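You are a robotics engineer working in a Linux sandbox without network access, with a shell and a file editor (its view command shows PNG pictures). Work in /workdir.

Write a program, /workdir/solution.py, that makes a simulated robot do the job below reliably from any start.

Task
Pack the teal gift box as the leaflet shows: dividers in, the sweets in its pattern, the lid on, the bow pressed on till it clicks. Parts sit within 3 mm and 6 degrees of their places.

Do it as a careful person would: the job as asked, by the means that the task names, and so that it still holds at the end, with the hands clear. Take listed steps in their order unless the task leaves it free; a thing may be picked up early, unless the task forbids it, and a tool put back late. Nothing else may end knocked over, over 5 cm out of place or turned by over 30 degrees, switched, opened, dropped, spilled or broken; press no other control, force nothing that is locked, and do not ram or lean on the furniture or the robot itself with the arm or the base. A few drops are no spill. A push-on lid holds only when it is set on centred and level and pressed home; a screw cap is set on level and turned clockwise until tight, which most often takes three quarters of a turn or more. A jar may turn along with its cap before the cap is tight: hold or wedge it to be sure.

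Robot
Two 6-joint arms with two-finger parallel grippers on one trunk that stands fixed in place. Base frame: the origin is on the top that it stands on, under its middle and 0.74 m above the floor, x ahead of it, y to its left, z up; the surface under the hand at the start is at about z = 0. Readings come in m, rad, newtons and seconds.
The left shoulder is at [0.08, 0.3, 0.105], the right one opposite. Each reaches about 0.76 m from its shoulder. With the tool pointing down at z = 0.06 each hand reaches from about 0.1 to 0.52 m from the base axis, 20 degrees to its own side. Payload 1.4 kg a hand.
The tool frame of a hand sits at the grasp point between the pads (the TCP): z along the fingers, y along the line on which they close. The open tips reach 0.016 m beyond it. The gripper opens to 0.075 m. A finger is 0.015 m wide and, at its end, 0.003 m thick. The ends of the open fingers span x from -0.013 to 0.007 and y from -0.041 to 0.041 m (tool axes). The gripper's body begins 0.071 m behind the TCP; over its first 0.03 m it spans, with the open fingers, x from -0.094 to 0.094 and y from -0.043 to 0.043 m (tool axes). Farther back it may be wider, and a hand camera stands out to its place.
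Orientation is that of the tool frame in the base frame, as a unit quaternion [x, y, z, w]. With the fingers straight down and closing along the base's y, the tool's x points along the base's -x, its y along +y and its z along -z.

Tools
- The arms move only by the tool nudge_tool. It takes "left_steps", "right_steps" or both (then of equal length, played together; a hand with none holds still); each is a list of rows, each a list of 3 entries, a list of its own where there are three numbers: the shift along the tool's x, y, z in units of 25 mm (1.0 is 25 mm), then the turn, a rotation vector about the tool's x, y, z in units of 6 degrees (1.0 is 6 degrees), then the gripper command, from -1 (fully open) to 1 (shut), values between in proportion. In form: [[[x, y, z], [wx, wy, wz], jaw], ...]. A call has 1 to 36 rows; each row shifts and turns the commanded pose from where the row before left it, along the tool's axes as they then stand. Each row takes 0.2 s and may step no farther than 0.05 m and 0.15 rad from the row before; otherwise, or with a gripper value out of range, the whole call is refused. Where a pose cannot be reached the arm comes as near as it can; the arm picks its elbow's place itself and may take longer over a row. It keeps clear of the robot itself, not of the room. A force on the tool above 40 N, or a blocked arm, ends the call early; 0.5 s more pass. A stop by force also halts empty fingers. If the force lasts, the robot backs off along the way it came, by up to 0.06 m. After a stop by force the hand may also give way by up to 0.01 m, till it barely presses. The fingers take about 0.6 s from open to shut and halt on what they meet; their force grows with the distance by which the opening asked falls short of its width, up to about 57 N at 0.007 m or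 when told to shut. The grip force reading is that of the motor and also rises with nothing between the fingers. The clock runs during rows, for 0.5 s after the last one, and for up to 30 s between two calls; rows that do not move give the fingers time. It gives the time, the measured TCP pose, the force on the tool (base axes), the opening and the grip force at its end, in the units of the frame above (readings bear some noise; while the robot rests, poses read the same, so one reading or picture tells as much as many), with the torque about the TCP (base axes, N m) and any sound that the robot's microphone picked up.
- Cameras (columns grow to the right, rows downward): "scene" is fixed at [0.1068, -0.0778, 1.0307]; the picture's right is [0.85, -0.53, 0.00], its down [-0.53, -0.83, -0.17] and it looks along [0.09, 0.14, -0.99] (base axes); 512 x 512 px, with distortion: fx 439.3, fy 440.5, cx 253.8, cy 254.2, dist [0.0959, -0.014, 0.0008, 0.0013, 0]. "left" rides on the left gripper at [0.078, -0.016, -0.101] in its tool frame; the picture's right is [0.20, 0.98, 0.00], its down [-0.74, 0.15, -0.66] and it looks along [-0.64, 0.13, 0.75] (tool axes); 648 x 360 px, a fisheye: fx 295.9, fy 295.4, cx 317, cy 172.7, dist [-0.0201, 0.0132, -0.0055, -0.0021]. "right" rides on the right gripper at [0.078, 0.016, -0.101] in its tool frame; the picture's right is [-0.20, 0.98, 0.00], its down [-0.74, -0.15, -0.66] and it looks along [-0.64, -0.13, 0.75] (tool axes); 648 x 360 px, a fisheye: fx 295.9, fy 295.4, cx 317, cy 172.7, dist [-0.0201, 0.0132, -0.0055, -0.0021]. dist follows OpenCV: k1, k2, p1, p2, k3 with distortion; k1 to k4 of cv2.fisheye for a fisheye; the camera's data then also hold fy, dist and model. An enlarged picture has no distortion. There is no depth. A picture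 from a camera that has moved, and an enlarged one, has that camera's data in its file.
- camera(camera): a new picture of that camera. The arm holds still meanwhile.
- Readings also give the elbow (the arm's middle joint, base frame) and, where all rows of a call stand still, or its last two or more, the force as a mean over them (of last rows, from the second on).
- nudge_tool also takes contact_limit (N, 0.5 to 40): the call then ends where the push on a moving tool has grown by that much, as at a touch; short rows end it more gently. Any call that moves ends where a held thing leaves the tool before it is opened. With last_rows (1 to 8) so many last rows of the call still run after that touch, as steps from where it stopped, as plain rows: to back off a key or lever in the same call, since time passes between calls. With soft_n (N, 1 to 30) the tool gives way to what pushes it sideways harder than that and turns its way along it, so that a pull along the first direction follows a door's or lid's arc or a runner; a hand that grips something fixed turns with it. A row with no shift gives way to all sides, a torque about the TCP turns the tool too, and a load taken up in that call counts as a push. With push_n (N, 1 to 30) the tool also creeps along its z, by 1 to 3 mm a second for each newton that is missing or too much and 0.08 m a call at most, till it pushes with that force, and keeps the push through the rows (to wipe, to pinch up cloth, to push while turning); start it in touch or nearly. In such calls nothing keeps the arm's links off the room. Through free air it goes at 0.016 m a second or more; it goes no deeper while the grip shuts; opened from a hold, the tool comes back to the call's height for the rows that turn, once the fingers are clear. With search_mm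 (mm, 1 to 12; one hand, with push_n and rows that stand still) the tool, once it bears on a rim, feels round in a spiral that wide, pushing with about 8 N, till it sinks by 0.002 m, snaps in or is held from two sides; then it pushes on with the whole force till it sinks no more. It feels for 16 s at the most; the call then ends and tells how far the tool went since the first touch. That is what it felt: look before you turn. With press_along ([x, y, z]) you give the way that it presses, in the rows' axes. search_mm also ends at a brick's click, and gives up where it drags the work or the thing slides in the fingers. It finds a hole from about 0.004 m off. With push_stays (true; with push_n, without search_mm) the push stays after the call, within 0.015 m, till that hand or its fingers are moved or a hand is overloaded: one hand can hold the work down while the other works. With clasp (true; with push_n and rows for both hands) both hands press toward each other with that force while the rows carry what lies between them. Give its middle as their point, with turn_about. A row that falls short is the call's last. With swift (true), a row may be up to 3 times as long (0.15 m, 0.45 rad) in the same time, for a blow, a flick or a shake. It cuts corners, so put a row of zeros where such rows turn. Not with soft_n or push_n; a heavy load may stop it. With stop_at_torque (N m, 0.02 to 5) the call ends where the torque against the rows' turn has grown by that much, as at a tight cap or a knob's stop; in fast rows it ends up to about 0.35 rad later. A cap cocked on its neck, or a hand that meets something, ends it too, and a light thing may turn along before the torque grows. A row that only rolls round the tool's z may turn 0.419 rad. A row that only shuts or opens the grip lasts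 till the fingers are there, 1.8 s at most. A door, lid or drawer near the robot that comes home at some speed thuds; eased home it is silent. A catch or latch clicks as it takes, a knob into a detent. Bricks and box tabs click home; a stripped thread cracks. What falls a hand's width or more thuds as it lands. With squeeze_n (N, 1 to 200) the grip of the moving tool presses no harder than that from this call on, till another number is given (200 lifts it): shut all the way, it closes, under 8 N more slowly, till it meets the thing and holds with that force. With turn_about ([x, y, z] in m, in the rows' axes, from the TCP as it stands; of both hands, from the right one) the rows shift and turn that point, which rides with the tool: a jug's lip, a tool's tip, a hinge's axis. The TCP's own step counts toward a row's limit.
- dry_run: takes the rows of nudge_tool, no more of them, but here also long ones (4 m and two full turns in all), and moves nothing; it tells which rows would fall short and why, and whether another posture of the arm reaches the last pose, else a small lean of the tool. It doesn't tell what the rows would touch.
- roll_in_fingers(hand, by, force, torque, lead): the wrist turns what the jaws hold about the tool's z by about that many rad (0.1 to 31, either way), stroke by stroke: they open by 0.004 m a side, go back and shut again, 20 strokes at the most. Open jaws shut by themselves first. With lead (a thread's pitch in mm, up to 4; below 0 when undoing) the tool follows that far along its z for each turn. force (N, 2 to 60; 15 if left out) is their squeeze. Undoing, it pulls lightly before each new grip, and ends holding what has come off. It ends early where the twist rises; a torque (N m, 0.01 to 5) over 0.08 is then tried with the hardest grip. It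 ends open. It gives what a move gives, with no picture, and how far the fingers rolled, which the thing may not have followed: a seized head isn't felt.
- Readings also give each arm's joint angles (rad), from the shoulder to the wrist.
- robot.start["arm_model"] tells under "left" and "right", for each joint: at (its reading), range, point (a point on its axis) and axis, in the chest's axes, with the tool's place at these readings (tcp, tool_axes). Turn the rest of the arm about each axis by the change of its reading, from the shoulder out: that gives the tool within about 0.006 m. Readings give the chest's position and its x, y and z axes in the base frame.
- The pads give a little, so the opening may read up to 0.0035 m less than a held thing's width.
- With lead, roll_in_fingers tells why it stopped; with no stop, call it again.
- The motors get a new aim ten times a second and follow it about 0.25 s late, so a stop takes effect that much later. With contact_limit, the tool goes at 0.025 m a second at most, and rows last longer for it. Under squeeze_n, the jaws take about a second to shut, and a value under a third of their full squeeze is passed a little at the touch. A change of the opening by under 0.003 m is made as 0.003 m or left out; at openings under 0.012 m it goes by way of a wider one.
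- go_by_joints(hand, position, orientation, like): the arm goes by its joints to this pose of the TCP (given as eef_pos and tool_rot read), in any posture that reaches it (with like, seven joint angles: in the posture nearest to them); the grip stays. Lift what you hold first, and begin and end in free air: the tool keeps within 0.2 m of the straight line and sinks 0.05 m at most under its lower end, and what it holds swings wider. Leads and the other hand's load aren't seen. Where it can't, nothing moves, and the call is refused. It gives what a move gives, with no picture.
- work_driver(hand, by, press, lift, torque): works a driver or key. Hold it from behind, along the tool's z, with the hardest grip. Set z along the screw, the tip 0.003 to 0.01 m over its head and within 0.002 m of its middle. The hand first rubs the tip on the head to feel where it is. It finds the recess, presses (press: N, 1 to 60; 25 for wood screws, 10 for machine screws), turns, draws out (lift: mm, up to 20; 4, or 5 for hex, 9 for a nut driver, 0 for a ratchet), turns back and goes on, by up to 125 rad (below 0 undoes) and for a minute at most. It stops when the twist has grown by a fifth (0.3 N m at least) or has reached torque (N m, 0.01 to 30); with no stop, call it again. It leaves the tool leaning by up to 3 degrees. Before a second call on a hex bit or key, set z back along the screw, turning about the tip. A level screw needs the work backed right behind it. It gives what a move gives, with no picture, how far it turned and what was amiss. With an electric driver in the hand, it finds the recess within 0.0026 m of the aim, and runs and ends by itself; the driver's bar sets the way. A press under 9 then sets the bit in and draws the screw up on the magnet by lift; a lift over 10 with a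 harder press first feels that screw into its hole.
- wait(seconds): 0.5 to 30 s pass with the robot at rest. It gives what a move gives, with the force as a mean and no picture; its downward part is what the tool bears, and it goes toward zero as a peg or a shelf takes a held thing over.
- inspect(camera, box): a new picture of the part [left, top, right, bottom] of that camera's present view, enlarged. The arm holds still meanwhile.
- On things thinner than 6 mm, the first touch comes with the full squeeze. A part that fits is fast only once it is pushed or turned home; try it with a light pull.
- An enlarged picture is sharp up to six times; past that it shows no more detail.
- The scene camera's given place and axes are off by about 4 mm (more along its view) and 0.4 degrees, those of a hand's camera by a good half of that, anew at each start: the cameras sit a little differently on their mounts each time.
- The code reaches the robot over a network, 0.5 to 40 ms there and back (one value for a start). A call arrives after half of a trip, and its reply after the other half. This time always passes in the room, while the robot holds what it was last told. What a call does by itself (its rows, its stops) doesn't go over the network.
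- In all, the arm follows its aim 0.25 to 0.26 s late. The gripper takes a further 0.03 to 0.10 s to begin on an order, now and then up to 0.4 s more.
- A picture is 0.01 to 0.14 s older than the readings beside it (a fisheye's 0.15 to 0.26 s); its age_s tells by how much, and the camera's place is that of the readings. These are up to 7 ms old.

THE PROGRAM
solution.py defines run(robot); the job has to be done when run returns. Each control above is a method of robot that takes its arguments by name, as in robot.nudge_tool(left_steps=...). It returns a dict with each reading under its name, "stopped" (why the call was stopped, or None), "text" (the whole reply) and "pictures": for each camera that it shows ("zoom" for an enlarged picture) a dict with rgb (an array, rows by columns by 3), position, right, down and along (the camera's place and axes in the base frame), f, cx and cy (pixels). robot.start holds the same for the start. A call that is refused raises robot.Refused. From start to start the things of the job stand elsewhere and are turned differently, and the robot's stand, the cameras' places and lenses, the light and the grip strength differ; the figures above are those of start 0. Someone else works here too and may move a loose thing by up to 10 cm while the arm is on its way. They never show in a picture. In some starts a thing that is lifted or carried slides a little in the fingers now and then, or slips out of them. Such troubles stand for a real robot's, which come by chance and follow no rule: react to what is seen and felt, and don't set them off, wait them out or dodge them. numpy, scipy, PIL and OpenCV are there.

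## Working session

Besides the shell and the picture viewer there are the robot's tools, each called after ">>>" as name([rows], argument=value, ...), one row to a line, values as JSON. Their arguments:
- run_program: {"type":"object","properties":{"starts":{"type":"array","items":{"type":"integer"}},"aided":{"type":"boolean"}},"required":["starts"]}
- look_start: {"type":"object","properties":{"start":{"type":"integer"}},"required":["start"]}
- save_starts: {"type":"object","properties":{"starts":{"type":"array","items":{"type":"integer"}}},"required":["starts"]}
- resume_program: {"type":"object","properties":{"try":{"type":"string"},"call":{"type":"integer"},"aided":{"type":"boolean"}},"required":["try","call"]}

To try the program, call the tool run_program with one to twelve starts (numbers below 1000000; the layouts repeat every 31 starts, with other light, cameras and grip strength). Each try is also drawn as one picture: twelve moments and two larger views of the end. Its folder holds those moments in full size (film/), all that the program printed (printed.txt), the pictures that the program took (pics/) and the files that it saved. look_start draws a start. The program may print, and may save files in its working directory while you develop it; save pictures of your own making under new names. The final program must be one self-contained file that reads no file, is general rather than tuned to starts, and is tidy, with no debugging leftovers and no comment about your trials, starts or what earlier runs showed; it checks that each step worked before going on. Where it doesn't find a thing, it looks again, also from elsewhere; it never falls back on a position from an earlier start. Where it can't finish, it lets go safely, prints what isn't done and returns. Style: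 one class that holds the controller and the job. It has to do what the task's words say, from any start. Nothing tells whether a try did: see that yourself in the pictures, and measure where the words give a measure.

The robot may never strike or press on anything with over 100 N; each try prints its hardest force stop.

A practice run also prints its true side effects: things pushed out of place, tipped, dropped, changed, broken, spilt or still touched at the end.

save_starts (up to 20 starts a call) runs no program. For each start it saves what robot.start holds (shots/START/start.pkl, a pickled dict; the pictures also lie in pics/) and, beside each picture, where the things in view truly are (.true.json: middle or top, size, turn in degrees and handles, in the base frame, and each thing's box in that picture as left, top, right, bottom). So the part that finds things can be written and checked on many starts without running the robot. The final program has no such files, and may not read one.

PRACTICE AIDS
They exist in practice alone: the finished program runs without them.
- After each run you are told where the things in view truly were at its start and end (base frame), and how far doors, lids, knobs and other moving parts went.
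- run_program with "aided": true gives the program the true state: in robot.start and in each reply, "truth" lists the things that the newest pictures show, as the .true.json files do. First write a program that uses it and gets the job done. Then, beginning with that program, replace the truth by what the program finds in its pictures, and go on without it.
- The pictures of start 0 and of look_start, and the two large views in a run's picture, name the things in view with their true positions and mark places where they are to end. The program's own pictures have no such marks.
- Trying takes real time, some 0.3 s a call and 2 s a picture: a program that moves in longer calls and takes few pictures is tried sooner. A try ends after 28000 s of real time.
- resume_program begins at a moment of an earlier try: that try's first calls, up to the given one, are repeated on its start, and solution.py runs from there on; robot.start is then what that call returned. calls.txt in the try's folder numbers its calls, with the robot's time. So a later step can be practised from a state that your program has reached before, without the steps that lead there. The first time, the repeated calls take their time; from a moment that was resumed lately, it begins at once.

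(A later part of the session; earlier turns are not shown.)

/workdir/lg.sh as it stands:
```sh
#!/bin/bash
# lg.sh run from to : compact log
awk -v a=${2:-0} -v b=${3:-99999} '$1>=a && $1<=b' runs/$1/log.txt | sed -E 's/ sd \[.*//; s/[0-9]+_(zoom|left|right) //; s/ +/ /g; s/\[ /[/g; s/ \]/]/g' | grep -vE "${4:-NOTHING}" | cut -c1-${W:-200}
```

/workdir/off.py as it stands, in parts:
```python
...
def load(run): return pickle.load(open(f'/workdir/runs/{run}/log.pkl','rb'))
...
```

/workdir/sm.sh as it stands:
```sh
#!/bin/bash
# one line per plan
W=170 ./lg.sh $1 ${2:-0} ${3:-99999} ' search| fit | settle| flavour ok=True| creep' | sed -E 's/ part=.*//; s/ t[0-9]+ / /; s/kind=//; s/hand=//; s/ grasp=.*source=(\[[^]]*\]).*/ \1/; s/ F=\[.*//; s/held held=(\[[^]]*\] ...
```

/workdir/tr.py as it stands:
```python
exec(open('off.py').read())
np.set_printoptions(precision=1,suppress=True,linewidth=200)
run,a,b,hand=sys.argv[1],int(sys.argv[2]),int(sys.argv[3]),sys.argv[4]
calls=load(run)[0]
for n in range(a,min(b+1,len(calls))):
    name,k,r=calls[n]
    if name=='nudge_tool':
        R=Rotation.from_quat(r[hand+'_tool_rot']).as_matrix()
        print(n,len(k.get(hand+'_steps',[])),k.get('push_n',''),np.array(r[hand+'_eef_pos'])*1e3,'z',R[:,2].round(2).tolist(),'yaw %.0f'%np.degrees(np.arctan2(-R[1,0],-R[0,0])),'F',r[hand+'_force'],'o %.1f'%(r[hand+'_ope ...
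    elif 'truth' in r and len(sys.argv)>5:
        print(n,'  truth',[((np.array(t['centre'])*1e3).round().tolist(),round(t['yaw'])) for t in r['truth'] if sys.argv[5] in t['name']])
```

>>> run_program(starts=[62,63,64,74,76,80,96,98,99,101,102,104], aided=true)

```text
start 62: the program ran to its end; ended at 1190 s after 657 calls; force stops 0; side effects: none; picture: runs/024_start62/film.png
truly, at the start (base frame, m): teal gift box middle [0.16, 0.069, 0.013], turned 81.0 degrees; long divider middle [0.168, 0.349, 0.017], turned -69.0 degrees; long divider middle [0.201, 0.362, 0.017], turned -69.0 degrees; short divider middle [0.234, 0.375, 0.017], turned -69.0 degrees; short divider middle [0.266, 0.387, 0.017], turned -69.0 degrees; short divider middle [0.299, 0.4, 0.017], turned -69.0 degrees; chocolate sweet middle [0.179, -0.108, 0.019], turned -86.0 degrees; chocolate sweet middle [0.183, -0.168, 0.019], turned -49.0 degrees; chocolate sweet middle [0.187, -0.228, 0.019], turned -12.0 degrees; chocolate sweet middle [0.192, -0.288, 0.019], turned 25.0 degrees; coconut sweet middle [0.239, -0.104, 0.019], turned -49.0 degrees; coconut sweet middle [0.243, -0.164, 0.019], turned -12.0 degrees; coconut sweet middle [0.247, -0.223, 0.019], turned 25.0 degrees; coconut sweet middle [0.252, -0.283, 0.019], turned 62.0 degrees; pink sweet middle [0.299, -0.099, 0.019], turned -12.0 degrees; pink sweet middle [0.303, -0.159, 0.019], turned 25.0 degrees
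truly, at the end (base frame, m): teal gift box middle [0.159, 0.074, 0.013], turned 81.0 degrees; long divider middle [0.183, 0.07, 0.014], turned 81.0 degrees; long divider middle [0.136, 0.078, 0.014], turned 81.0 degrees; short divider middle [0.152, 0.027, 0.014], turned 171.0 degrees; short divider middle [0.16, 0.074, 0.014], turned 171.0 degrees; short divider middle [0.167, 0.12, 0.014], turned 171.0 degrees; chocolate sweet middle [0.215, 0.136, 0.02], turned -66.0 degrees; chocolate sweet middle [0.124, 0.152, 0.02], turned 62.0 degrees; chocolate sweet middle [0.194, -0.004, 0.02], turned 67.0 degrees; chocolate sweet middle [0.101, 0.012, 0.02], turned 46.0 degrees; coconut sweet middle [0.17, 0.143, 0.02], turned -14.0 degrees; coconut sweet middle [0.148, 0.004, 0.02], turned 38.0 degrees; coconut sweet middle [0.21, 0.091, 0.02], turned 2.0 degrees; coconut sweet middle [0.109, 0.06, 0.02], turned 143.0 degrees; pink sweet middle [0.164, 0.099, 0.02], turned -66.0 degrees; pink sweet middle [0.202, 0.044, 0.02], turned 75.0 degrees
The gift box is packed.
real 2247 s cpu 78

start 63: the program ran to its end; ended at 1091 s after 650 calls; force stops 0; side effects: none; picture: runs/024_start63/film.png
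truly, at the start (base frame, m): teal gift box middle [0.172, 0.081, 0.013], turned -95.0 degrees; long divider middle [0.325, 0.253, 0.017], turned -78.0 degrees; long divider middle [0.36, 0.26, 0.017], turned -78.0 degrees; short divider middle [0.394, 0.267, 0.017], turned -78.0 degrees; short divider middle [0.428, 0.275, 0.017], turned -78.0 degrees; short divider middle [0.462, 0.282, 0.017], turned -78.0 degrees; chocolate sweet middle [0.188, -0.205, 0.019], turned -82.0 degrees; chocolate sweet middle [0.197, -0.265, 0.019], turned -45.0 degrees; chocolate sweet middle [0.205, -0.324, 0.019], turned -8.0 degrees; chocolate sweet middle [0.214, -0.384, 0.019], turned 29.0 degrees; coconut sweet middle [0.248, -0.197, 0.019], turned -45.0 degrees; coconut sweet middle [0.256, -0.256, 0.019], turned -8.0 degrees; coconut sweet middle [0.265, -0.316, 0.019], turned 29.0 degrees; coconut sweet middle [0.273, -0.375, 0.019], turned 66.0 degrees; pink sweet middle [0.307, -0.188, 0.019], turned -8.0 degrees; pink sweet middle [0.315, -0.248, 0.019], turned 29.0 degrees
truly, at the end (base frame, m): teal gift box middle [0.172, 0.078, 0.013], turned -95.0 degrees; long divider middle [0.149, 0.08, 0.014], turned -95.0 degrees; long divider middle [0.196, 0.076, 0.014], turned -95.0 degrees; short divider middle [0.168, 0.031, 0.014], turned -5.0 degrees; short divider middle [0.172, 0.078, 0.014], turned -5.0 degrees; short divider middle [0.176, 0.125, 0.014], turned 175.0 degrees; chocolate sweet middle [0.224, 0.142, 0.02], turned 3.0 degrees; chocolate sweet middle [0.118, 0.011, 0.02], turned 25.0 degrees; chocolate sweet middle [0.131, 0.149, 0.02], turned 122.0 degrees; chocolate sweet middle [0.213, 0.003, 0.02], turned 159.0 degrees; coconut sweet middle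 [0.221, 0.097, 0.02], turned -35.0 degrees; coconut sweet middle [0.124, 0.06, 0.02], turned 63.0 degrees; coconut sweet middle [0.165, 0.008, 0.02], turned 114.0 degrees; coconut sweet middle [0.178, 0.146, 0.02], turned 163.0 degrees; pink sweet middle [0.127, 0.106, 0.02], turned -43.0 degrees; pink sweet middle [0.169, 0.054, 0.02], turned 99.0 degrees
The gift box is packed.
real 2193 s cpu 79

start 64: the program ran to its end; ended at 1229 s after 760 calls; force stops 0; side effects: none; picture: runs/024_start64/film.png
truly, at the start (base frame, m): teal gift box middle [0.213, 0.071, 0.013], turned -168.0 degrees; long divider middle [0.32, 0.321, 0.017], turned -87.0 degrees; long divider middle [0.355, 0.323, 0.017], turned -87.0 degrees; short divider middle [0.39, 0.325, 0.017], turned -87.0 degrees; short divider middle [0.424, 0.327, 0.017], turned -87.0 degrees; short divider middle [0.459, 0.329, 0.017], turned -87.0 degrees; chocolate sweet middle [0.314, -0.169, 0.019], turned -80.0 degrees; chocolate sweet middle [0.324, -0.228, 0.019], turned -43.0 degrees; chocolate sweet middle [0.335, -0.287, 0.019], turned -6.0 degrees; chocolate sweet middle [0.345, -0.346, 0.019], turned 31.0 degrees; coconut sweet middle [0.373, -0.159, 0.019], turned -43.0 degrees; coconut sweet middle [0.384, -0.218, 0.019], turned -6.0 degrees; coconut sweet middle [0.394, -0.277, 0.019], turned 31.0 degrees; coconut sweet middle [0.404, -0.336, 0.019], turned 68.0 degrees; pink sweet middle [0.432, -0.148, 0.019], turned -6.0 degrees; pink sweet middle [0.443, -0.208, 0.019], turned 31.0 degrees
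truly, at the end (base frame, m): teal gift box middle [0.215, 0.07, 0.013], turned -168.0 degrees; long divider middle [0.22, 0.047, 0.014], turned -168.0 degrees; long divider middle [0.21, 0.093, 0.014], turned -168.0 degrees; short divider middle [0.215, 0.07, 0.014], turned 102.0 degrees; short divider middle [0.169, 0.061, 0.014], turned 102.0 degrees; short divider middle [0.261, 0.08, 0.014], turned 102.0 degrees; chocolate sweet middle [0.138, 0.102, 0.02], turned 37.0 degrees; chocolate sweet middle [0.274, 0.131, 0.02], turned -1.0 degrees; chocolate sweet middle [0.155, 0.01, 0.02], turned 50.0 degrees; chocolate sweet middle [0.293, 0.039, 0.02], turned 12.0 degrees; coconut sweet middle [0.247, 0.029, 0.02], turned 28.0 degrees; coconut sweet middle [0.283, 0.085, 0.02], turned 35.0 degrees; coconut sweet middle [0.182, 0.111, 0.02], turned 87.0 degrees; coconut sweet middle [0.146, 0.056, 0.02], turned 170.0 degrees; pink sweet middle [0.2, 0.018, 0.02], turned 66.0 degrees; pink sweet middle [0.191, 0.065, 0.02], turned 72.0 degrees
The gift box is packed.
real 2575 s cpu 85

start 74: the program ran to its end; ended at 1996 s after 1153 calls; force stops 0; side effects: none; picture: runs/024_start74/film.png
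truly, at the start (base frame, m): teal gift box middle [0.25, 0.24, 0.013], turned -50.0 degrees; long divider middle [0.134, 0.475, 0.017], turned -70.0 degrees; long divider middle [0.167, 0.487, 0.017], turned -70.0 degrees; short divider middle [0.2, 0.499, 0.017], turned -70.0 degrees; short divider middle [0.233, 0.511, 0.017], turned -70.0 degrees; short divider middle [0.266, 0.523, 0.017], turned -70.0 degrees; chocolate sweet middle [0.298, 0.039, 0.019], turned -101.0 degrees; chocolate sweet middle [0.287, -0.02, 0.019], turned -64.0 degrees; chocolate sweet middle [0.275, -0.079, 0.019], turned -27.0 degrees; chocolate sweet middle [0.263, -0.137, 0.019], turned 10.0 degrees; coconut sweet middle [0.357, 0.028, 0.019], turned -64.0 degrees; coconut sweet middle [0.345, -0.031, 0.019], turned -27.0 degrees; coconut sweet middle [0.334, -0.09, 0.019], turned 10.0 degrees; coconut sweet middle [0.322, -0.149, 0.019], turned 47.0 degrees; pink sweet middle [0.416, 0.016, 0.019], turned -27.0 degrees; pink sweet middle [0.404, -0.043, 0.019], turned 10.0 degrees
truly, at the end (base frame, m): teal gift box middle [0.243, 0.23, 0.013], turned -51.0 degrees; long divider middle [0.226, 0.215, 0.014], turned 129.0 degrees; long divider middle [0.262, 0.245, 0.014], turned 129.0 degrees; short divider middle [0.244, 0.23, 0.014], turned -141.0 degrees; short divider middle [0.214, 0.266, 0.014], turned -141.0 degrees; short divider middle [0.273, 0.194, 0.014], turned -141.0 degrees; chocolate sweet middle [0.162, 0.254, 0.02], turned 43.0 degrees; chocolate sweet middle [0.235, 0.315, 0.02], turned -100.0 degrees; chocolate sweet middle [0.252, 0.148, 0.02], turned -18.0 degrees; chocolate sweet middle [0.325, 0.206, 0.02], turned 65.0 degrees; coconut sweet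 middle [0.199, 0.285, 0.02], turned -70.0 degrees; coconut sweet middle [0.266, 0.278, 0.02], turned 11.0 degrees; coconut sweet middle [0.289, 0.175, 0.02], turned 65.0 degrees; coconut sweet middle [0.221, 0.183, 0.02], turned 99.0 degrees; pink sweet middle [0.227, 0.249, 0.02], turned -34.0 degrees; pink sweet middle [0.258, 0.211, 0.02], turned 48.0 degrees
Not done: 1 of the bow parts could not be placed; still to be packed: bow
real 3492 s cpu 158

start 76: the program ran to its end; ended at 1086 s after 627 calls; force stops 0; side effects: none; picture: runs/024_start76/film.png
truly, at the start (base frame, m): teal gift box middle [0.279, 0.274, 0.013], turned -92.0 degrees; long divider middle [0.117, 0.506, 0.017], turned -90.0 degrees; long divider middle [0.152, 0.506, 0.017], turned -90.0 degrees; short divider middle [0.187, 0.506, 0.017], turned -90.0 degrees; short divider middle [0.222, 0.506, 0.017], turned -90.0 degrees; short divider middle [0.257, 0.506, 0.017], turned -90.0 degrees; chocolate sweet middle [0.186, 0.093, 0.019], turned -95.0 degrees; chocolate sweet middle [0.181, 0.033, 0.019], turned -58.0 degrees; chocolate sweet middle [0.175, -0.026, 0.019], turned -21.0 degrees; chocolate sweet middle [0.17, -0.086, 0.019], turned 16.0 degrees; coconut sweet middle [0.246, 0.088, 0.019], turned -58.0 degrees; coconut sweet middle [0.24, 0.028, 0.019], turned -21.0 degrees; coconut sweet middle [0.235, -0.032, 0.019], turned 16.0 degrees; coconut sweet middle [0.23, -0.092, 0.019], turned 53.0 degrees; pink sweet middle [0.305, 0.082, 0.019], turned -21.0 degrees; pink sweet middle [0.3, 0.023, 0.019], turned 16.0 degrees
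truly, at the end (base frame, m): teal gift box middle [0.281, 0.274, 0.013], turned -92.0 degrees; long divider middle [0.257, 0.275, 0.014], turned 88.0 degrees; long divider middle [0.304, 0.274, 0.014], turned 88.0 degrees; short divider middle [0.282, 0.321, 0.014], turned 178.0 degrees; short divider middle [0.281, 0.275, 0.014], turned 178.0 degrees; short divider middle [0.279, 0.227, 0.014], turned 178.0 degrees; chocolate sweet middle [0.325, 0.202, 0.02], turned -38.0 degrees; chocolate sweet middle [0.329, 0.343, 0.02], turned 0.0 degrees; chocolate sweet middle [0.23, 0.205, 0.02], turned 52.0 degrees; chocolate sweet middle [0.236, 0.346, 0.02], turned 59.0 degrees; coconut sweet middle [0.278, 0.203, 0.02], turned -17.0 degrees; coconut sweet middle [0.232, 0.252, 0.02], turned 37.0 degrees; coconut sweet middle [0.277, 0.348, 0.02], turned 80.0 degrees; coconut sweet middle [0.33, 0.296, 0.02], turned 110.0 degrees; pink sweet middle [0.328, 0.249, 0.02], turned 21.0 degrees; pink sweet middle [0.235, 0.3, 0.02], turned 13.0 degrees
Not done: 1 of the lid parts could not be placed; still to be packed: lid, bow
real 1986 s cpu 73

start 80: the program ran to its end; ended at 1220 s after 712 calls; force stops 0; side effects: none; picture: runs/024_start80/film.png
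truly, at the start (base frame, m): teal gift box middle [0.238, 0.276, 0.013], turned -172.0 degrees; long divider middle [0.097, 0.547, 0.017], turned -95.0 degrees; long divider middle [0.132, 0.544, 0.017], turned -95.0 degrees; short divider middle [0.166, 0.541, 0.017], turned -95.0 degrees; short divider middle [0.201, 0.539, 0.017], turned -95.0 degrees; short divider middle [0.236, 0.536, 0.017], turned -95.0 degrees; chocolate sweet middle [0.281, 0.053, 0.019], turned -71.0 degrees; chocolate sweet middle [0.3, -0.004, 0.019], turned -34.0 degrees; chocolate sweet middle [0.32, -0.061, 0.019], turned 3.0 degrees; chocolate sweet middle [0.339, -0.117, 0.019], turned 40.0 degrees; coconut sweet middle [0.337, 0.072, 0.019], turned -34.0 degrees; coconut sweet middle [0.357, 0.016, 0.019], turned 3.0 degrees; coconut sweet middle [0.376, -0.041, 0.019], turned 40.0 degrees; coconut sweet middle [0.396, -0.098, 0.019], turned 77.0 degrees; pink sweet middle [0.394, 0.092, 0.019], turned 3.0 degrees; pink sweet middle [0.414, 0.035, 0.019], turned 40.0 degrees
truly, at the end (base frame, m): teal gift box middle [0.237, 0.278, 0.013], turned -172.0 degrees; long divider middle [0.241, 0.255, 0.014], turned -172.0 degrees; long divider middle [0.234, 0.302, 0.014], turned -172.0 degrees; short divider middle [0.284, 0.285, 0.014], turned 98.0 degrees; short divider middle [0.238, 0.278, 0.014], turned 98.0 degrees; short divider middle [0.191, 0.272, 0.014], turned 98.0 degrees; chocolate sweet middle [0.162, 0.312, 0.02], turned 112.0 degrees; chocolate sweet middle [0.174, 0.222, 0.02], turned -39.0 degrees; chocolate sweet middle [0.315, 0.242, 0.02], turned 71.0 degrees; chocolate sweet middle [0.298, 0.333, 0.02], turned 111.0 degrees; coconut sweet middle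 [0.167, 0.269, 0.02], turned -71.0 degrees; coconut sweet middle [0.207, 0.319, 0.02], turned 10.0 degrees; coconut sweet middle [0.269, 0.235, 0.02], turned 93.0 degrees; coconut sweet middle [0.309, 0.287, 0.02], turned 130.0 degrees; pink sweet middle [0.214, 0.274, 0.02], turned 176.0 degrees; pink sweet middle [0.26, 0.281, 0.02], turned 33.0 degrees
The gift box is packed.
real 2344 s cpu 112

start 96: the program ran to its end; ended at 2196 s after 1461 calls; force stops 0; side effects: none; picture: runs/024_start96/film.png
truly, at the start (base frame, m): teal gift box middle [0.18, -0.086, 0.013], turned 17.0 degrees; long divider middle [0.23, 0.205, 0.017], turned -53.0 degrees; long divider middle [0.258, 0.226, 0.017], turned -53.0 degrees; short divider middle [0.286, 0.247, 0.017], turned -53.0 degrees; short divider middle [0.314, 0.268, 0.017], turned -53.0 degrees; short divider middle [0.342, 0.289, 0.017], turned -53.0 degrees; chocolate sweet middle [0.354, -0.25, 0.019], turned -88.0 degrees; chocolate sweet middle [0.356, -0.31, 0.019], turned -51.0 degrees; chocolate sweet middle [0.359, -0.37, 0.019], turned -14.0 degrees; chocolate sweet middle [0.361, -0.429, 0.019], turned 23.0 degrees; coconut sweet middle [0.414, -0.247, 0.019], turned -51.0 degrees; coconut sweet middle [0.416, -0.307, 0.019], turned -14.0 degrees; coconut sweet middle [0.419, -0.367, 0.019], turned 23.0 degrees; coconut sweet middle [0.421, -0.427, 0.019], turned 60.0 degrees; pink sweet middle [0.474, -0.245, 0.019], turned -14.0 degrees; pink sweet middle [0.476, -0.305, 0.019], turned 23.0 degrees
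truly, at the end (base frame, m): teal gift box middle [0.179, -0.089, 0.013], turned 16.0 degrees; long divider middle [0.173, -0.066, 0.014], turned -164.0 degrees; long divider middle [0.186, -0.111, 0.014], turned -164.0 degrees; short divider middle [0.134, -0.102, 0.014], turned -74.0 degrees; short divider middle [0.224, -0.075, 0.014], turned -74.0 degrees; short divider middle [0.179, -0.089, 0.014], turned -73.0 degrees; chocolate sweet middle [0.233, -0.026, 0.02], turned -44.0 degrees; chocolate sweet middle [0.123, -0.153, 0.02], turned -34.0 degrees; chocolate sweet middle [0.259, -0.115, 0.02], turned 64.0 degrees; chocolate sweet middle [0.098, -0.062, 0.02], turned 69.0 degrees; coconut sweet middle [0.111, -0.108, 0.02], turned -4.0 degrees; coconut sweet middle [0.142, -0.052, 0.02], turned 93.0 degrees; coconut sweet middle [0.246, -0.069, 0.02], turned 101.0 degrees; coconut sweet middle [0.212, -0.127, 0.02], turned 92.0 degrees; pink sweet middle [0.19, -0.04, 0.02], turned 78.0 degrees; pink sweet middle [0.171, -0.14, 0.02], turned 174.0 degrees
The gift box is packed.
real 4127 s cpu 146

start 98: the program ran to its end; ended at 1141 s after 703 calls; force stops 0; side effects: none; picture: runs/024_start98/film.png
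truly, at the start (base frame, m): teal gift box middle [0.237, -0.017, 0.013], turned -142.0 degrees; long divider middle [0.209, 0.226, 0.017], turned -74.0 degrees; long divider middle [0.242, 0.236, 0.017], turned -74.0 degrees; short divider middle [0.276, 0.246, 0.017], turned -74.0 degrees; short divider middle [0.31, 0.255, 0.017], turned -74.0 degrees; short divider middle [0.343, 0.265, 0.017], turned -74.0 degrees; chocolate sweet middle [0.318, -0.268, 0.019], turned -74.0 degrees; chocolate sweet middle [0.335, -0.325, 0.019], turned -37.0 degrees; chocolate sweet middle [0.352, -0.383, 0.019], turned 0.0 degrees; chocolate sweet middle [0.369, -0.44, 0.019], turned 37.0 degrees; coconut sweet middle [0.376, -0.251, 0.019], turned -37.0 degrees; coconut sweet middle [0.392, -0.308, 0.019], turned 0.0 degrees; coconut sweet middle [0.409, -0.366, 0.019], turned 37.0 degrees; coconut sweet middle [0.426, -0.423, 0.019], turned 74.0 degrees; pink sweet middle [0.433, -0.234, 0.019], turned 0.0 degrees; pink sweet middle [0.45, -0.291, 0.019], turned 37.0 degrees
truly, at the end (base frame, m): teal gift box middle [0.237, -0.018, 0.013], turned -142.0 degrees; long divider middle [0.223, 0.0, 0.014], turned -142.0 degrees; long divider middle [0.252, -0.037, 0.014], turned -142.0 degrees; short divider middle [0.2, -0.047, 0.014], turned -52.0 degrees; short divider middle [0.237, -0.018, 0.014], turned -52.0 degrees; short divider middle [0.274, 0.01, 0.014], turned -52.0 degrees; chocolate sweet middle [0.265, 0.06, 0.02], turned 53.0 degrees; chocolate sweet middle [0.319, -0.013, 0.02], turned 0.0 degrees; chocolate sweet middle [0.152, -0.024, 0.02], turned 53.0 degrees; chocolate sweet middle [0.21, -0.098, 0.02], turned 105.0 degrees; coconut sweet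 middle [0.19, 0.005, 0.02], turned 32.0 degrees; coconut sweet middle [0.358, -0.381, 0.018], turned -118.0 degrees; coconut sweet middle [0.181, -0.062, 0.02], turned 140.0 degrees; coconut sweet middle [0.294, 0.027, 0.02], turned 82.0 degrees; pink sweet middle [0.433, -0.234, 0.019], turned 0.0 degrees; pink sweet middle [0.45, -0.291, 0.019], turned 37.0 degrees
Not done: 1 of the coconut parts could not be placed; still to be packed: coconut, pink, lid, bow
real 2034 s cpu 64

start 99: the program ran to its end; ended at 1256 s after 739 calls; force stops 0; side effects: none; picture: runs/024_start99/film.png
truly, at the start (base frame, m): teal gift box middle [0.232, -0.031, 0.013], turned -105.0 degrees; long divider middle [0.184, 0.241, 0.017], turned -68.0 degrees; long divider middle [0.216, 0.254, 0.017], turned -68.0 degrees; short divider middle [0.249, 0.267, 0.017], turned -68.0 degrees; short divider middle [0.281, 0.281, 0.017], turned -68.0 degrees; short divider middle [0.313, 0.294, 0.017], turned -68.0 degrees; chocolate sweet middle [0.177, -0.235, 0.019], turned -88.0 degrees; chocolate sweet middle [0.18, -0.295, 0.019], turned -51.0 degrees; chocolate sweet middle [0.182, -0.355, 0.019], turned -14.0 degrees; chocolate sweet middle [0.185, -0.415, 0.019], turned 23.0 degrees; coconut sweet middle [0.237, -0.233, 0.019], turned -51.0 degrees; coconut sweet middle [0.24, -0.293, 0.019], turned -14.0 degrees; coconut sweet middle [0.242, -0.353, 0.019], turned 23.0 degrees; coconut sweet middle [0.245, -0.413, 0.019], turned 60.0 degrees; pink sweet middle [0.297, -0.23, 0.019], turned -14.0 degrees; pink sweet middle [0.3, -0.29, 0.019], turned 23.0 degrees
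truly, at the end (base frame, m): teal gift box middle [0.231, -0.034, 0.013], turned -105.0 degrees; long divider middle [0.254, -0.04, 0.014], turned -105.0 degrees; long divider middle [0.209, -0.028, 0.014], turned -105.0 degrees; short divider middle [0.231, -0.034, 0.014], turned -15.0 degrees; short divider middle [0.244, 0.011, 0.014], turned -15.0 degrees; short divider middle [0.219, -0.079, 0.014], turned -16.0 degrees; chocolate sweet middle [0.257, -0.114, 0.02], turned -59.0 degrees; chocolate sweet middle [0.202, 0.047, 0.02], turned -30.0 degrees; chocolate sweet middle [0.167, -0.09, 0.02], turned 105.0 degrees; chocolate sweet middle [0.295, 0.022, 0.02], turned 172.0 degrees; coconut sweet middle [0.282, -0.025, 0.02], turned 24.0 degrees; coconut sweet middle [0.179, -0.045, 0.02], turned 90.0 degrees; coconut sweet middle [0.211, -0.103, 0.02], turned 127.0 degrees; coconut sweet middle [0.25, 0.035, 0.02], turned 164.0 degrees; pink sweet middle [0.192, 0.001, 0.02], turned 45.0 degrees; pink sweet middle [0.238, -0.012, 0.02], turned 97.0 degrees
The gift box is packed.
real 2505 s cpu 83

start 101: the program ran to its end; ended at 1188 s after 695 calls; force stops 0; side effects: none; picture: runs/024_start101/film.png
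truly, at the start (base frame, m): teal gift box middle [0.203, 0.021, 0.013], turned 174.0 degrees; long divider middle [0.28, 0.278, 0.017], turned -106.0 degrees; long divider middle [0.314, 0.269, 0.017], turned -106.0 degrees; short divider middle [0.348, 0.259, 0.017], turned -106.0 degrees; short divider middle [0.381, 0.249, 0.017], turned -106.0 degrees; short divider middle [0.415, 0.239, 0.017], turned -106.0 degrees; chocolate sweet middle [0.277, -0.166, 0.019], turned -91.0 degrees; chocolate sweet middle [0.276, -0.226, 0.019], turned -54.0 degrees; chocolate sweet middle [0.275, -0.286, 0.019], turned -17.0 degrees; chocolate sweet middle [0.273, -0.346, 0.019], turned 20.0 degrees; coconut sweet middle [0.337, -0.167, 0.019], turned -54.0 degrees; coconut sweet middle [0.336, -0.227, 0.019], turned -17.0 degrees; coconut sweet middle [0.335, -0.287, 0.019], turned 20.0 degrees; coconut sweet middle [0.333, -0.347, 0.019], turned 57.0 degrees; pink sweet middle [0.397, -0.169, 0.019], turned -17.0 degrees; pink sweet middle [0.396, -0.229, 0.019], turned 20.0 degrees
truly, at the end (base frame, m): teal gift box middle [0.204, 0.02, 0.013], turned 174.0 degrees; long divider middle [0.201, -0.004, 0.014], turned 174.0 degrees; long divider middle [0.206, 0.043, 0.014], turned 174.0 degrees; short divider middle [0.204, 0.02, 0.014], turned 84.0 degrees; short divider middle [0.158, 0.025, 0.014], turned 84.0 degrees; short divider middle [0.251, 0.015, 0.014], turned 84.0 degrees; chocolate sweet middle [0.28, 0.061, 0.02], turned -127.0 degrees; chocolate sweet middle [0.139, 0.074, 0.02], turned 15.0 degrees; chocolate sweet middle [0.129, -0.019, 0.02], turned 22.0 degrees; chocolate sweet middle [0.27, -0.033, 0.02], turned 74.0 degrees; coconut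 sweet middle [0.221, -0.029, 0.02], turned -46.0 degrees; coconut sweet middle [0.134, 0.027, 0.02], turned 51.0 degrees; coconut sweet middle [0.275, 0.012, 0.02], turned 103.0 degrees; coconut sweet middle [0.186, 0.069, 0.02], turned 156.0 degrees; pink sweet middle [0.234, 0.064, 0.02], turned 96.0 degrees; pink sweet middle [0.175, -0.022, 0.02], turned 89.0 degrees
The gift box is packed.
real 2369 s cpu 82

start 102: the program ran to its end; ended at 1428 s after 827 calls; force stops 0; side effects: none; picture: runs/024_start102/film.png
truly, at the start (base frame, m): teal gift box middle [0.208, 0.085, 0.013], turned 104.0 degrees; long divider middle [0.202, 0.318, 0.017], turned -62.0 degrees; long divider middle [0.233, 0.335, 0.017], turned -62.0 degrees; short divider middle [0.264, 0.351, 0.017], turned -62.0 degrees; short divider middle [0.295, 0.367, 0.017], turned -62.0 degrees; short divider middle [0.326, 0.384, 0.017], turned -62.0 degrees; chocolate sweet middle [0.298, -0.127, 0.019], turned -107.0 degrees; chocolate sweet middle [0.28, -0.184, 0.019], turned -70.0 degrees; chocolate sweet middle [0.263, -0.242, 0.019], turned -33.0 degrees; chocolate sweet middle [0.246, -0.299, 0.019], turned 4.0 degrees; coconut sweet middle [0.355, -0.144, 0.019], turned -70.0 degrees; coconut sweet middle [0.338, -0.202, 0.019], turned -33.0 degrees; coconut sweet middle [0.321, -0.259, 0.019], turned 4.0 degrees; coconut sweet middle [0.303, -0.317, 0.019], turned 41.0 degrees; pink sweet middle [0.413, -0.162, 0.019], turned -33.0 degrees; pink sweet middle [0.395, -0.219, 0.019], turned 4.0 degrees
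truly, at the end (base frame, m): teal gift box middle [0.207, 0.083, 0.013], turned 103.0 degrees; long divider middle [0.23, 0.089, 0.014], turned -77.0 degrees; long divider middle [0.184, 0.078, 0.014], turned -77.0 degrees; short divider middle [0.197, 0.129, 0.014], turned 13.0 degrees; short divider middle [0.218, 0.037, 0.014], turned 13.0 degrees; short divider middle [0.207, 0.083, 0.014], turned 13.0 degrees; chocolate sweet middle [0.236, 0.162, 0.02], turned -78.0 degrees; chocolate sweet middle [0.177, 0.003, 0.02], turned 4.0 degrees; chocolate sweet middle [0.146, 0.139, 0.02], turned 56.0 degrees; chocolate sweet middle [0.268, 0.026, 0.02], turned -26.0 degrees; coconut sweet middle [0.19, 0.152, 0.02], turned 4.0 degrees; coconut sweet middle [0.222, 0.015, 0.02], turned 11.0 degrees; coconut sweet middle [0.166, 0.048, 0.02], turned 47.0 degrees; coconut sweet middle [0.248, 0.116, 0.02], turned 145.0 degrees; pink sweet middle [0.257, 0.072, 0.02], turned 11.0 degrees; pink sweet middle [0.155, 0.095, 0.02], turned 3.0 degrees
The gift box is packed.
real 2845 s cpu 105

start 104: the program ran to its end; ended at 1147 s after 716 calls; force stops 0; side effects: none; picture: runs/024_start104/film.png
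truly, at the start (base frame, m): teal gift box middle [0.265, -0.041, 0.013], turned -82.0 degrees; long divider middle [0.235, 0.29, 0.017], turned -119.0 degrees; long divider middle [0.266, 0.273, 0.017], turned -119.0 degrees; short divider middle [0.297, 0.256, 0.017], turned -119.0 degrees; short divider middle [0.327, 0.24, 0.017], turned -119.0 degrees; short divider middle [0.358, 0.223, 0.017], turned -119.0 degrees; chocolate sweet middle [0.218, -0.242, 0.019], turned -98.0 degrees; chocolate sweet middle [0.209, -0.301, 0.019], turned -61.0 degrees; chocolate sweet middle [0.2, -0.36, 0.019], turned -24.0 degrees; chocolate sweet middle [0.192, -0.42, 0.019], turned 13.0 degrees; coconut sweet middle [0.277, -0.25, 0.019], turned -61.0 degrees; coconut sweet middle [0.268, -0.31, 0.019], turned -24.0 degrees; coconut sweet middle [0.26, -0.369, 0.019], turned 13.0 degrees; coconut sweet middle [0.251, -0.428, 0.019], turned 50.0 degrees; pink sweet middle [0.337, -0.259, 0.019], turned -24.0 degrees; pink sweet middle [0.328, -0.319, 0.019], turned 13.0 degrees
truly, at the end (base frame, m): teal gift box middle [0.265, -0.041, 0.013], turned -82.0 degrees; long divider middle [0.288, -0.038, 0.014], turned 98.0 degrees; long divider middle [0.242, -0.045, 0.014], turned 98.0 degrees; short divider middle [0.258, 0.005, 0.014], turned -172.0 degrees; short divider middle [0.265, -0.042, 0.014], turned 8.0 degrees; short divider middle [0.272, -0.088, 0.014], turned -172.0 degrees; chocolate sweet middle [0.32, -0.107, 0.02], turned -46.0 degrees; chocolate sweet middle [0.227, -0.118, 0.02], turned 21.0 degrees; chocolate sweet middle [0.301, 0.034, 0.02], turned 88.0 degrees; chocolate sweet middle [0.208, 0.019, 0.02], turned 110.0 degrees; coconut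 sweet middle [0.221, -0.071, 0.02], turned -23.0 degrees; coconut sweet middle [0.275, -0.112, 0.02], turned 29.0 degrees; coconut sweet middle [0.255, 0.029, 0.02], turned 36.0 degrees; coconut sweet middle [0.31, -0.01, 0.02], turned 42.0 degrees; pink sweet middle [0.215, -0.025, 0.02], turned 14.0 degrees; pink sweet middle [0.268, -0.063, 0.02], turned 22.0 degrees
The gift box is packed.
real 2322 s cpu 75
```

```bash
cd /workdir
cat > ev.py <<'E'
import pickle,sys,glob,numpy as np
for d in sorted(glob.glob('/workdir/runs/%s_start*'%sys.argv[1]),key=lambda d:int(d.split('start')[1])):
    calls=pickle.load(open(d+'/log.pkl','rb'))[0]
    T=[c[2]['truth'] for c in calls if 'truth' in c[2] and any('box' in t['name'] for t in c[2]['truth'])]
    tr=max(T[-12:][::-1],key=len);b=[t for t in tr if 'box' in t['name']][0];a=np.radians(b['yaw']);R=np.array([[np.cos(a),np.sin(a)],[-np.sin(a),np.cos(a)]])
    out=[]
    for t in tr:
        e=R@(np.array(t['centre'][:2])-b['centre'][:2])*1e3
        if 'sweet' in t['name']: out.append(np.hypot((e[0])%47-23.5,(e[1]+23.5)%47-23.5) if abs(e[0])<95 and abs(e[1])<72 else 99)
    print(d.split('start')[1],'%d:'%len(out),' '.join('%.1f'%x for x in sorted(out)[::-1][:4]),end=' | ')
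print()
E
python ev.py 024; cat > odd.sh <<'E'
#!/bin/bash
# only the plans that did not go straight through
for s in "${@:2}"; do echo == $s; WW=3000 ./sm.sh $1_start$s | sed -E "s/stopped why=None text=\['[a-z]+ hand out of reach, approached as far as the arm can: row [0-9]+ \(row [0-9]+: ([^;]*);[^|]*/REACH \1/g; s/stopped why=stopped in row ([0-9]+) \([a-z]+ hand\): the held thing left[^|]*/SLIP\1/g; s/ text=\[[^|]*//g; s/\|pushing[^|]*//g" | grep -vE "^[0-9]+ [a-z]+[^|]*\|D[^|]*\|G[^|]*\|H[^|]*\|D[^|]*\|((P|SOUND|snap)[^|]*\|)*C[^|]*$|^\|calibrated sighted=6[^|]*$|^$" | sed -E 's/ T\[[^]]*\]//g; s/D\[[^] ]* [^] ]* ([^]]*)\]/D\1/g' | cut -c1-${WW:-260}; done
E
./odd.sh 024 62 63 64 74 76 80 98
```

```text
62 10: 2.2 1.9 1.5 1.5 | 63 10: 3.3 2.3 2.2 1.6 | 64 10: 2.1 1.9 1.0 1.0 | 74 10: 2.6 1.6 1.6 1.4 | 76 10: 7.4 1.6 1.4 1.2 | 80 10: 3.0 2.6 2.3 2.3 | 96 10: 3.0 2.6 2.2 1.8 | 98 10: 99.0 99.0 99.0 2.8 | 99 10: 2.0 2.0 1.6 1.2 | 101 10: 2.4 1.9 1.7 1.5 | 102 10: 2.2 1.7 1.6 1.3 | 104 10: 3.3 3.0 2.1 1.5 | 
== 62
319 coconut right 0.358 [248. -284.5 4.]|D-0.5|G26.8|H[3.1 0. 29.4]|D-2.6|C[2.6 0.3 0.1] 0.0|C[2.5 0.5 0.1] 0.0
353 coconut left 0.676 [106.7 57.3 5.4]|stopped why=None|C[0.7 0.7 -0.] 0.0
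457 pink right 0.2 [304. -221. 4.]|D0.1|G26.2|~part 0.45|H[0.1 -0.4 32.1]|D-0.4|C[0.4 -0.7 -0.2] 0.0
518 pink right 0.177 [295.5 -101. 4.]|D-0.9|G26.8|~part 0.453|H[2.5 0.1 28.7]|D-2.7|C[1.2 -1.4 0.] 0.0
== 63
== 64
== 74
432 coconut right 0.732 [326. -146.5 4.]|D1.2|G26.2|H[1.3 -0.1 24.6]|D-7.1|H[1.2 -0.1 24.3]|D-7.|H[0.9 -0. 24.1]|D-7.4|H[1.1 -0. 24.4]|D-7.1|FAIL ('right', 0)
546 coconut left 1.755 [326.7 -146.9 4.]|D3.4|G31.4|D3.|G29.6|D0.3|G26.2|H[6.9 0.2 33.]|D-0.4|C[-0.7 0.3 0.2] 0.0
682 pink right 1.532 [384. -159. 4.]|D0.3|G26.6|H[1.3 -0.4 26.]|D-6.7|H[1. -0.4 25.9]|D-9.7|FAIL ('right', 0)
766 pink right 8.237 [383.8 -160.3 4.]|D-1.|G26.5|H[7.3 -0.3 30.8]|D-1.6|C[-2.9 1.4 0.3] 0.0|C[-2.1 1.5 0.5] 0.0
838 lid left 2.236 [482.5 203. 0.]|D-0.7|G16.8|H[8. -0.2 56.1]|D-0.4|P[-0.4 0.1 -0.4] F=-1.5 False|C[0.2 0.4 0.2] 0.0|FAIL None|FAIL None|FAIL None|FAIL None|FAIL None|FAIL None
== 76
539 lid left 3.488 [466. 271. 0.]|D-1.3|G16.6|SLIP10|FAIL ('left', 0)
570 lid left 5.225 [379.5 278.5 0.]|FAIL None
582 lid left 7.225 [379.5 278.5 0.]|FAIL None
594 lid left 9.225 [379.5 278.5 0.]|surprise value=76.246|FAIL None
606 lid left 11.372 [379.5 278.5 0.]|FAIL None
621 lid left 13.372 [379.5 278.5 0.]|FAIL None
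== 80
256 chocolate left 0.734 [339. -121.5 4.]|D5.5|G30.9|D3.9|G26.2|H[4.6 0.4 29.3]|D-0.1|C[-1.8 -1. 0.3] 0.0
410 coconut left 0.755 [396.5 -101. 4.]|D0.4|G26.9|H[8.3 0.1 31.4]|D-0.3|C[2.6 -0.5 0.4] 0.0|C[1.8 -0.3 0.8] 0.0
545 pink left 0.318 [415. 33. 4.]|D-0.6|G26.2|~part 0.357|H[4.1 0.1 32.8]|D-0.5|C[0.3 -0.7 0.2] 0.0
586 pink left 1.133 [453.5 -81. 4.]|D5.7|G30.9|D0.4|G26.2|H[9.4 0.2 32.6]|D-0.8|C[2.5 -0.6 0.3] 0.0|C[1.9 -0.7 0.6] 0.0
== 98
45 long left 0.26 [241.8 230.8 8.]|D0.1|G1.9|H[-34.8 0. 22.3]|D-17.7|H[-34.8 0. 22.3]|D-0.4|C[-0.3 -0.2 0.8] 0.3
310 chocolate right 0.083 [329. -331.5 4.]|D-0.1|G26.6|H[-0.9 -0.5 31.2]|D1.3|C[-2.8 -0.4 0.] 0.0|C[-3.4 -0.4 0.3] 0.0
412 coconut right 0.037 [386.5 -315.5 4.]|D0.4|G27.4|SLIP8|FAIL None
503 coconut right 0.045 [357.8 -393.8 4.]|D-0.6|G29.3|D-0.5|G27.7|SLIP4|FAIL None
531 coconut right 2.063 [358.3 -391.4 4.]|D-0.4|G30.0|D-0.5|G27.6|SLIP3|FAIL None
556 coconut right 4.071 [358.1 -392.3 4.]|D1.3|G25.6|SLIP3|FAIL None
577 coconut right 6.09 [354.6 -388.1 4.]|D0.8|G24.9|D1.4|G31.2|D-0.4|G28.7|FAIL None
610 coconut right 8.096 [359. -387.9 4.]|D1.3|G24.5|D-0.7|G24.5|D-0.3|G24.1|FAIL None
646 coconut right 10.116 [359.4 -389.9 4.]|D0.7|G31.4|D0.|G29.3|D-0.3|G27.7|SLIP3|FAIL None
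679 coconut right 12.123 [355.2 -391.7 4.]|D1.|G26.2|SLIP3|FAIL None
700 coconut right 14.142 [357. -392.2 4.]|FAIL None
```

```bash
cd /workdir && ./odd.sh 024 96 99 101 102 104; W=150 ./lg.sh 024_start98 412 505 'search|flav' | head -30; python tr.py 024_start98 418 440 right coconut | cut -c1-220
```

```text
== 96
133 short left 0.263 [280.7 245.3 8.]|D1.9|G2.0|H[-7.5 -0.1 20.2]|D-19.7|H[-7.7 -0.1 20.4]|D-3.9|C[-2.3 -1.3 3.9] 0.6
176 short left 0.293 [308.5 266.5 8.]|D-0.4|G2.0|H[-8.8 -0.1 23.3]|D-20.3|H[-8.9 -0.1 23.2]|D-3.2|C[1.7 0.5 2.5] 0.2
238 chocolate right 0.132 [349.5 -250. 4.]|D0.5|G26.2|H[0.3 -0.4 30.9]|stopped why=None|D-5.9|H[0.3 -0.4 30.9]|stopped why=None|D-5.8|H[0.2 -0.4 30.9]|stopped why=None|D-5.8|H[0.2 -0.4 30.9]|stopped why=None|D-5.1|H[0.3 -0.5 30.9]|stopped why=None|D-5.2|FAIL (
340 chocolate right 0.133 [349. -252.5 4.]|D0.|G26.2|H[0.7 -0.3 31.6]|stopped why=None|D-5.4|H[0.8 -0.4 31.5]|stopped why=None|D-6.8|H[0.8 -0.3 31.5]|stopped why=None|D-6.6|H[0.8 -0.3 31.4]|stopped why=None|D-7.1|H[0.8 -0.3 31.4]|stopped why=None|D-7.|FAIL ('r
426 chocolate right 0.134 [358. -432. 4.]|D1.3|G26.5|H[-0.7 -0.4 30.4]|stopped why=None|D-6.3|H[-0.5 -0.4 30.2]|stopped why=None|D-7.5|H[-0.6 -0.4 30.2]|stopped why=None|D-7.6|H[-0.6 -0.4 30.2]|stopped why=None|D-6.9|H[-0.6 -0.4 30.2]|stopped why=None|D-6.9|FA
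515 chocolate right 0.125 [355.5 -372. 4.]|D-0.8|G27.2|H[1.8 -0.3 32.5]|stopped why=None|D-4.9|H[1.9 -0.3 32.3]|stopped why=None|D-5.4|H[2. -0.3 32.3]|stopped why=None|stopped why=None|stopped why=None|D-4.8|~part 0.547|H[2.5 -0.2 31.4]|stopped why=None|D-6.7|
601 chocolate right 0.134 [356.5 -431. 4.]|D-0.9|G26.5|H[-0.4 -0.3 32.2]|stopped why=None|D-4.8|H[-0.4 -0.3 32.2]|stopped why=None|D-4.7|H[-0.5 -0.3 32.2]|stopped why=None|D-6.1|H[-0.4 -0.3 32.1]|stopped why=None|D-5.2|H[-0.4 -0.3 32.1]|stopped why=None|D-5.9|
687 chocolate right 0.134 [358.2 -430.6 4.]|D-0.2|G26.5|H[0.2 -0.3 31.2]|stopped why=None|D-5.8|~part 0.474|H[0.3 -0.4 31.]|stopped why=None|D-5.5|~part 0.632|H[0.4 -0.4 30.8]|stopped why=None|D-6.9|H[0.3 -0.4 31.]|stopped why=None|D-6.5|H[0.2 -0.5 31.1]|stopp
784 chocolate right 0.125 [357.5 -372. 4.]|D0.3|G27.2|H[1.4 -0.3 31.3]|stopped why=None|D-6.5|H[1.4 -0.3 31.2]|stopped why=None|D-6.3|H[1.4 -0.3 31.2]|stopped why=None|D-7.8|H[1.3 -0.3 31.3]|stopped why=None|D-7.7|~part 0.548|H[1.7 -0.3 30.6]|stopped why=None|
1077 coconut right 0.025 [416. -369.5 4.]|D4.|G31.6|D-0.6|G26.2|H[0.1 -0.2 34.9]|D0.4|C[-0.2 0.1 0.3] 0.0
1222 pink right 0.279 [477.5 -368.5 4.]|D0.9|G26.2|H[-0.7 -0.1 29.8]|D-1.6|C[-2.8 -0.4 0.1] 0.0|C[-4.2 -0.2 0.7] 0.0
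1362 lid right 1.311 [469.5 1.5 0.]|D-1.7|G17.0|H[18.9 -0.2 53.9]|D-13.1|~part 0.545|H[24.4 -0.6 50.7]|D-0.7|P[-0.3 0.8 -0.7] F=-1.5 False|C[0.2 -0.7 0.5] 0.0
== 99
100 short left 0.189 [246.5 260.6 8.]|D2.1|G1.8|H[-9. -0. 20.1]|D-19.3|H[-9.1 -0. 20.]|D-1.6|C[0.4 -0.9 2.4] 0.1
232 chocolate right 0.353 [170.5 -360. 4.]|D0.5|G29.1|D-1.|G26.7|H[-1.4 -0.4 32.7]|D0.1|C[0.5 -0.6 -0.1] 0.0
273 chocolate left 0.008 [83. 640.5 4.]|FAIL None
286 chocolate right 0.714 [169. -299. 4.]|D1.4|G31.5|D-0.9|G26.4|H[-6.7 -0.4 33.8]|D-0.5|C[-0.6 1.2 0.1] 0.0
== 101
== 102
82 long left 0.181 [232.9 336.5 8.]|D0.|G1.9|H[-34.7 -0. 22.1]|D0.|C[0.9 -0.3 0.5] 0.2|FAIL None
273 chocolate right 0.155 [246. -298.5 4.]|D0.2|G26.6|H[-1.1 -0.3 31.5]|D0.|C[-1.8 1.7 -0.] 0.0|C[-2.3 1.4 0.2] 0.0
466 coconut right 0.527 [355. -142.5 4.]|D-0.4|G26.2|H[3.2 -0.1 31.8]|D-0.4|C[-3. 1.1 0.1] 0.0|C[-4. 0.7 0.1] 0.0
786 bow left 0.137 [458.3 237.8 0.]|D2.7|G43.3|H[0.9 -0.2 16.5]|D-1.9|P[0.5 -0.1 -1.7] F=0.7 False|SOUND snap|P[0.1 -0. -0.5] F=1.0 True|C[0.4 -2.5 1.5] 0.3|C[0.3 -1.8 1.3] 0.2
== 104
412 t707 fit rough share 0.92 n 88 d [-0.1 -0.9 0.7] [0.1 0. 0.1]
412 t707 check miss=[0.7 0.6 0.3] tilt=0.033 est [-22.8 47.6 5.3] true [-22.3 47.8 20.]
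412 t707 plan kind=coconut hand=right cost=0.037 grasp=[-0. 0. 31.8] [0. 180. 0.] source=[386.5 -315.5 4.] [0. 0. 0.] index=0
414 t714 fit rough share 0.94 n 101 d [-0.3 -1. -0.6] [0.2 0. -0.1]
416 t718 fit rough share 0.97 n 91 d [-1.1 0.4 0.7] [0. -0.2 -0.1]
416 t718 settle miss=[-1.4 1.3 0. -0. -0. 0.1] error=1.956
418 t721 fit rough share 0.92 n 88 d [-0.1 0.1 0.3] [-0. -0.2 0.]
418 t721 settle miss=[-0.4 -0.8 1. -0. -0. -0.1] error=1.072
419 t723 creep miss=[-1.2 0.3 -0.8]
420 t724 creep miss=[0.1 0.1 0.7]
421 t724 down miss=[0.5 -0.3 0.4] part=[385.2 -316.2 4.] [0. -0. -0.] F=[-2.9, 0.1, -1.5]
422 t727 grip opening=27.4 F=1.5 held=[0.2 0. -0.3] [0. 0.2 0.]
423 t730 stopped why=stopped in row 8 (right hand): the held thing left the tool; the commanded pose is now the measured one text=['stopped in row 8 (
425 t734 failed fetched=None
433 t738 plan kind=coconut hand=right cost=0.036 grasp=[-0. 0. 31.8] [0. 180. 0.] source=[406.5 -377.5 4.] [0. 0. -15.] index=0
435 t746 fit rough share 0.83 n 90 d [-0.9 -2.7 -0.3] [0.2 -0.2 -0.]
437 t750 fit rough share 0.93 n 89 d [-0.8 0.2 0.7] [0. -0. -0.]
437 t750 settle miss=[-1.9 0.2 1.1 0. 0.2 0.1] error=2.136
439 t753 fit rough share 0.94 n 90 d [-0.2 0.1 0.2] [-0.1 -0.2 0.]
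439 t753 settle miss=[0.1 0.2 -0.4 -0.2 -0.3 -0.] error=0.311
440 t755 creep miss=[-1. 0.1 -1.1]
441 t756 creep miss=[-1. 0.1 -1.1]
442 t757 creep miss=[-0.1 0.2 0.7]
443 t757 down miss=[0.1 0.7 0.2] part=[404.4 -379.4 4.] [0. -0. -15.] F=[4.4, -0.5, -1.0]
444 t760 grip opening=26.8 F=7.3 held=[0.2 0. -0.] [0. 0.1 0.]
449 t771 fit teal share 0.94 n 278 d [0.5 -0.1 -0.2] [-0. -0.1 0.]
450 t771 fit rough share 0.66 n 38 d [0.3 -0.2 0.6] [-0. -0.1 0.]
453 t775 fit teal share 0.96 n 328 d [-0.8 0.2 0.3] [0. 0.2 -0.1]
454 t775 fit rough share 0.81 n 47 d [0.1 -0.1 0.] [-0. -0.1 -0.]
454 t775 settle miss=[-0.6 -1.5 0.6 -0.3 0.2 -0.1] error=1.76
418   truth [([190.0, 5.0, 20.0], 32), ([392.0, -308.0, 19.0], 0), ([409.0, -366.0, 19.0], 37), ([426.0, -423.0, 19.0], 74)]
419 5  [ 394.2 -308.7   35.6] z [0.03, 0.03, -1.0] yaw -1 F [-0.2, 0.4, 1.3] o 46.0   
420 2  [ 392.9 -308.5   34.1] z [0.03, 0.03, -1.0] yaw -1 F [-0.1, -0.1, 1.1] o 46.0   
421 1  [ 392.5 -308.1   34.4] z [0.03, 0.03, -1.0] yaw -1 F [-2.9, 0.1, -1.5] o 46.0   
422 2  [ 393.2 -308.5   34.5] z [0.03, 0.03, -1.0] yaw -1 F [3.2, -0.2, 1.1] o 27.4   
423 8  [ 393.8 -308.6   62.7] z [0.03, 0.03, -1.0] yaw -1 F [0.5, -0.4, -0.3] o 0.0 stopped in row 8 (right hand): the held thing left the tool; the commanded pose is now the measured one  
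424 2  [ 393.8 -308.4   62.7] z [0.03, 0.03, -1.0] yaw -1 F [-0.5, 0.8, -1.0] o 34.0   
425 8  [ 394.4 -308.9   91.1] z [0.03, 0.03, -1.0] yaw -1 F [3.4, -0.4, -0.3] o 34.0   
426 20  [ 161.1 -382.8  110. ] z [0.03, -0.01, -1.0] yaw -42 F [2.3, 0.3, 1.5] o 34.0   
427   truth [([190.0, 5.0, 20.0], 32), ([358.0, -382.0, 19.0], -148), ([412.0, -371.0, 19.0], 42), ([426.0, -423.0, 19.0], 74)]
428   truth [([190.0, 5.0, 20.0], 32), ([358.0, -382.0, 19.0], -148), ([412.0, -371.0, 19.0], 42), ([426.0, -423.0, 19.0], 74)]
429   truth [([190.0, 5.0, 20.0], 32), ([358.0, -382.0, 19.0], -148), ([412.0, -371.0, 19.0], 42), ([426.0, -423.0, 19.0], 74)]
430   truth [([190.0, 5.0, 20.0], 32), ([358.0, -382.0, 19.0], -148), ([412.0, -371.0, 19.0], 42), ([426.0, -423.0, 19.0], 74)]
431   truth [([190.0, 5.0, 20.0], 32), ([358.0, -382.0, 19.0], -148), ([412.0, -371.0, 19.0], 42), ([426.0, -423.0, 19.0], 74)]
432   truth [([190.0, 5.0, 20.0], 32), ([358.0, -382.0, 19.0], -148), ([412.0, -371.0, 19.0], 42), ([426.0, -423.0, 19.0], 74)]
433   truth [([190.0, 5.0, 20.0], 32), ([358.0, -382.0, 19.0], -148), ([412.0, -371.0, 19.0], 42), ([426.0, -423.0, 19.0], 74)]
434 29  [ 374.3 -362.    78.9] z [0.03, 0.02, -1.0] yaw -16 F [-2.3, 1.1, -0.4] o 75.0   
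435   truth [([190.0, 5.0, 20.0], 32), ([358.0, -382.0, 19.0], -148), ([412.0, -371.0, 19.0], 42), ([426.0, -423.0, 19.0], 74)]
436 14  [ 415.  -373.7   56.3] z [0.04, 0.02, -1.0] yaw -16 F [-1.4, -0.3, -0.4] o 46.0   
437   truth [([190.0, 5.0, 20.0], 32), ([358.0, -382.0, 19.0], -148), ([412.0, -371.0, 19.0], 42), ([426.0, -423.0, 19.0], 74)]
438 12  [ 412.7 -373.5   57.9] z [0.03, 0.03, -1.0] yaw -16 F [-3.4, 0.7, -1.8] o 46.0   
439   truth [([190.0, 5.0, 20.0], 32), ([358.0, -382.0, 19.0], -148), ([412.0, -371.0, 19.0], 42), ([426.0, -423.0, 19.0], 74)]
440 5  [ 413.9 -373.2   36.1] z [0.04, 0.02, -1.0] yaw -16 F [0.2, 0.4, 1.3] o 46.0   
```

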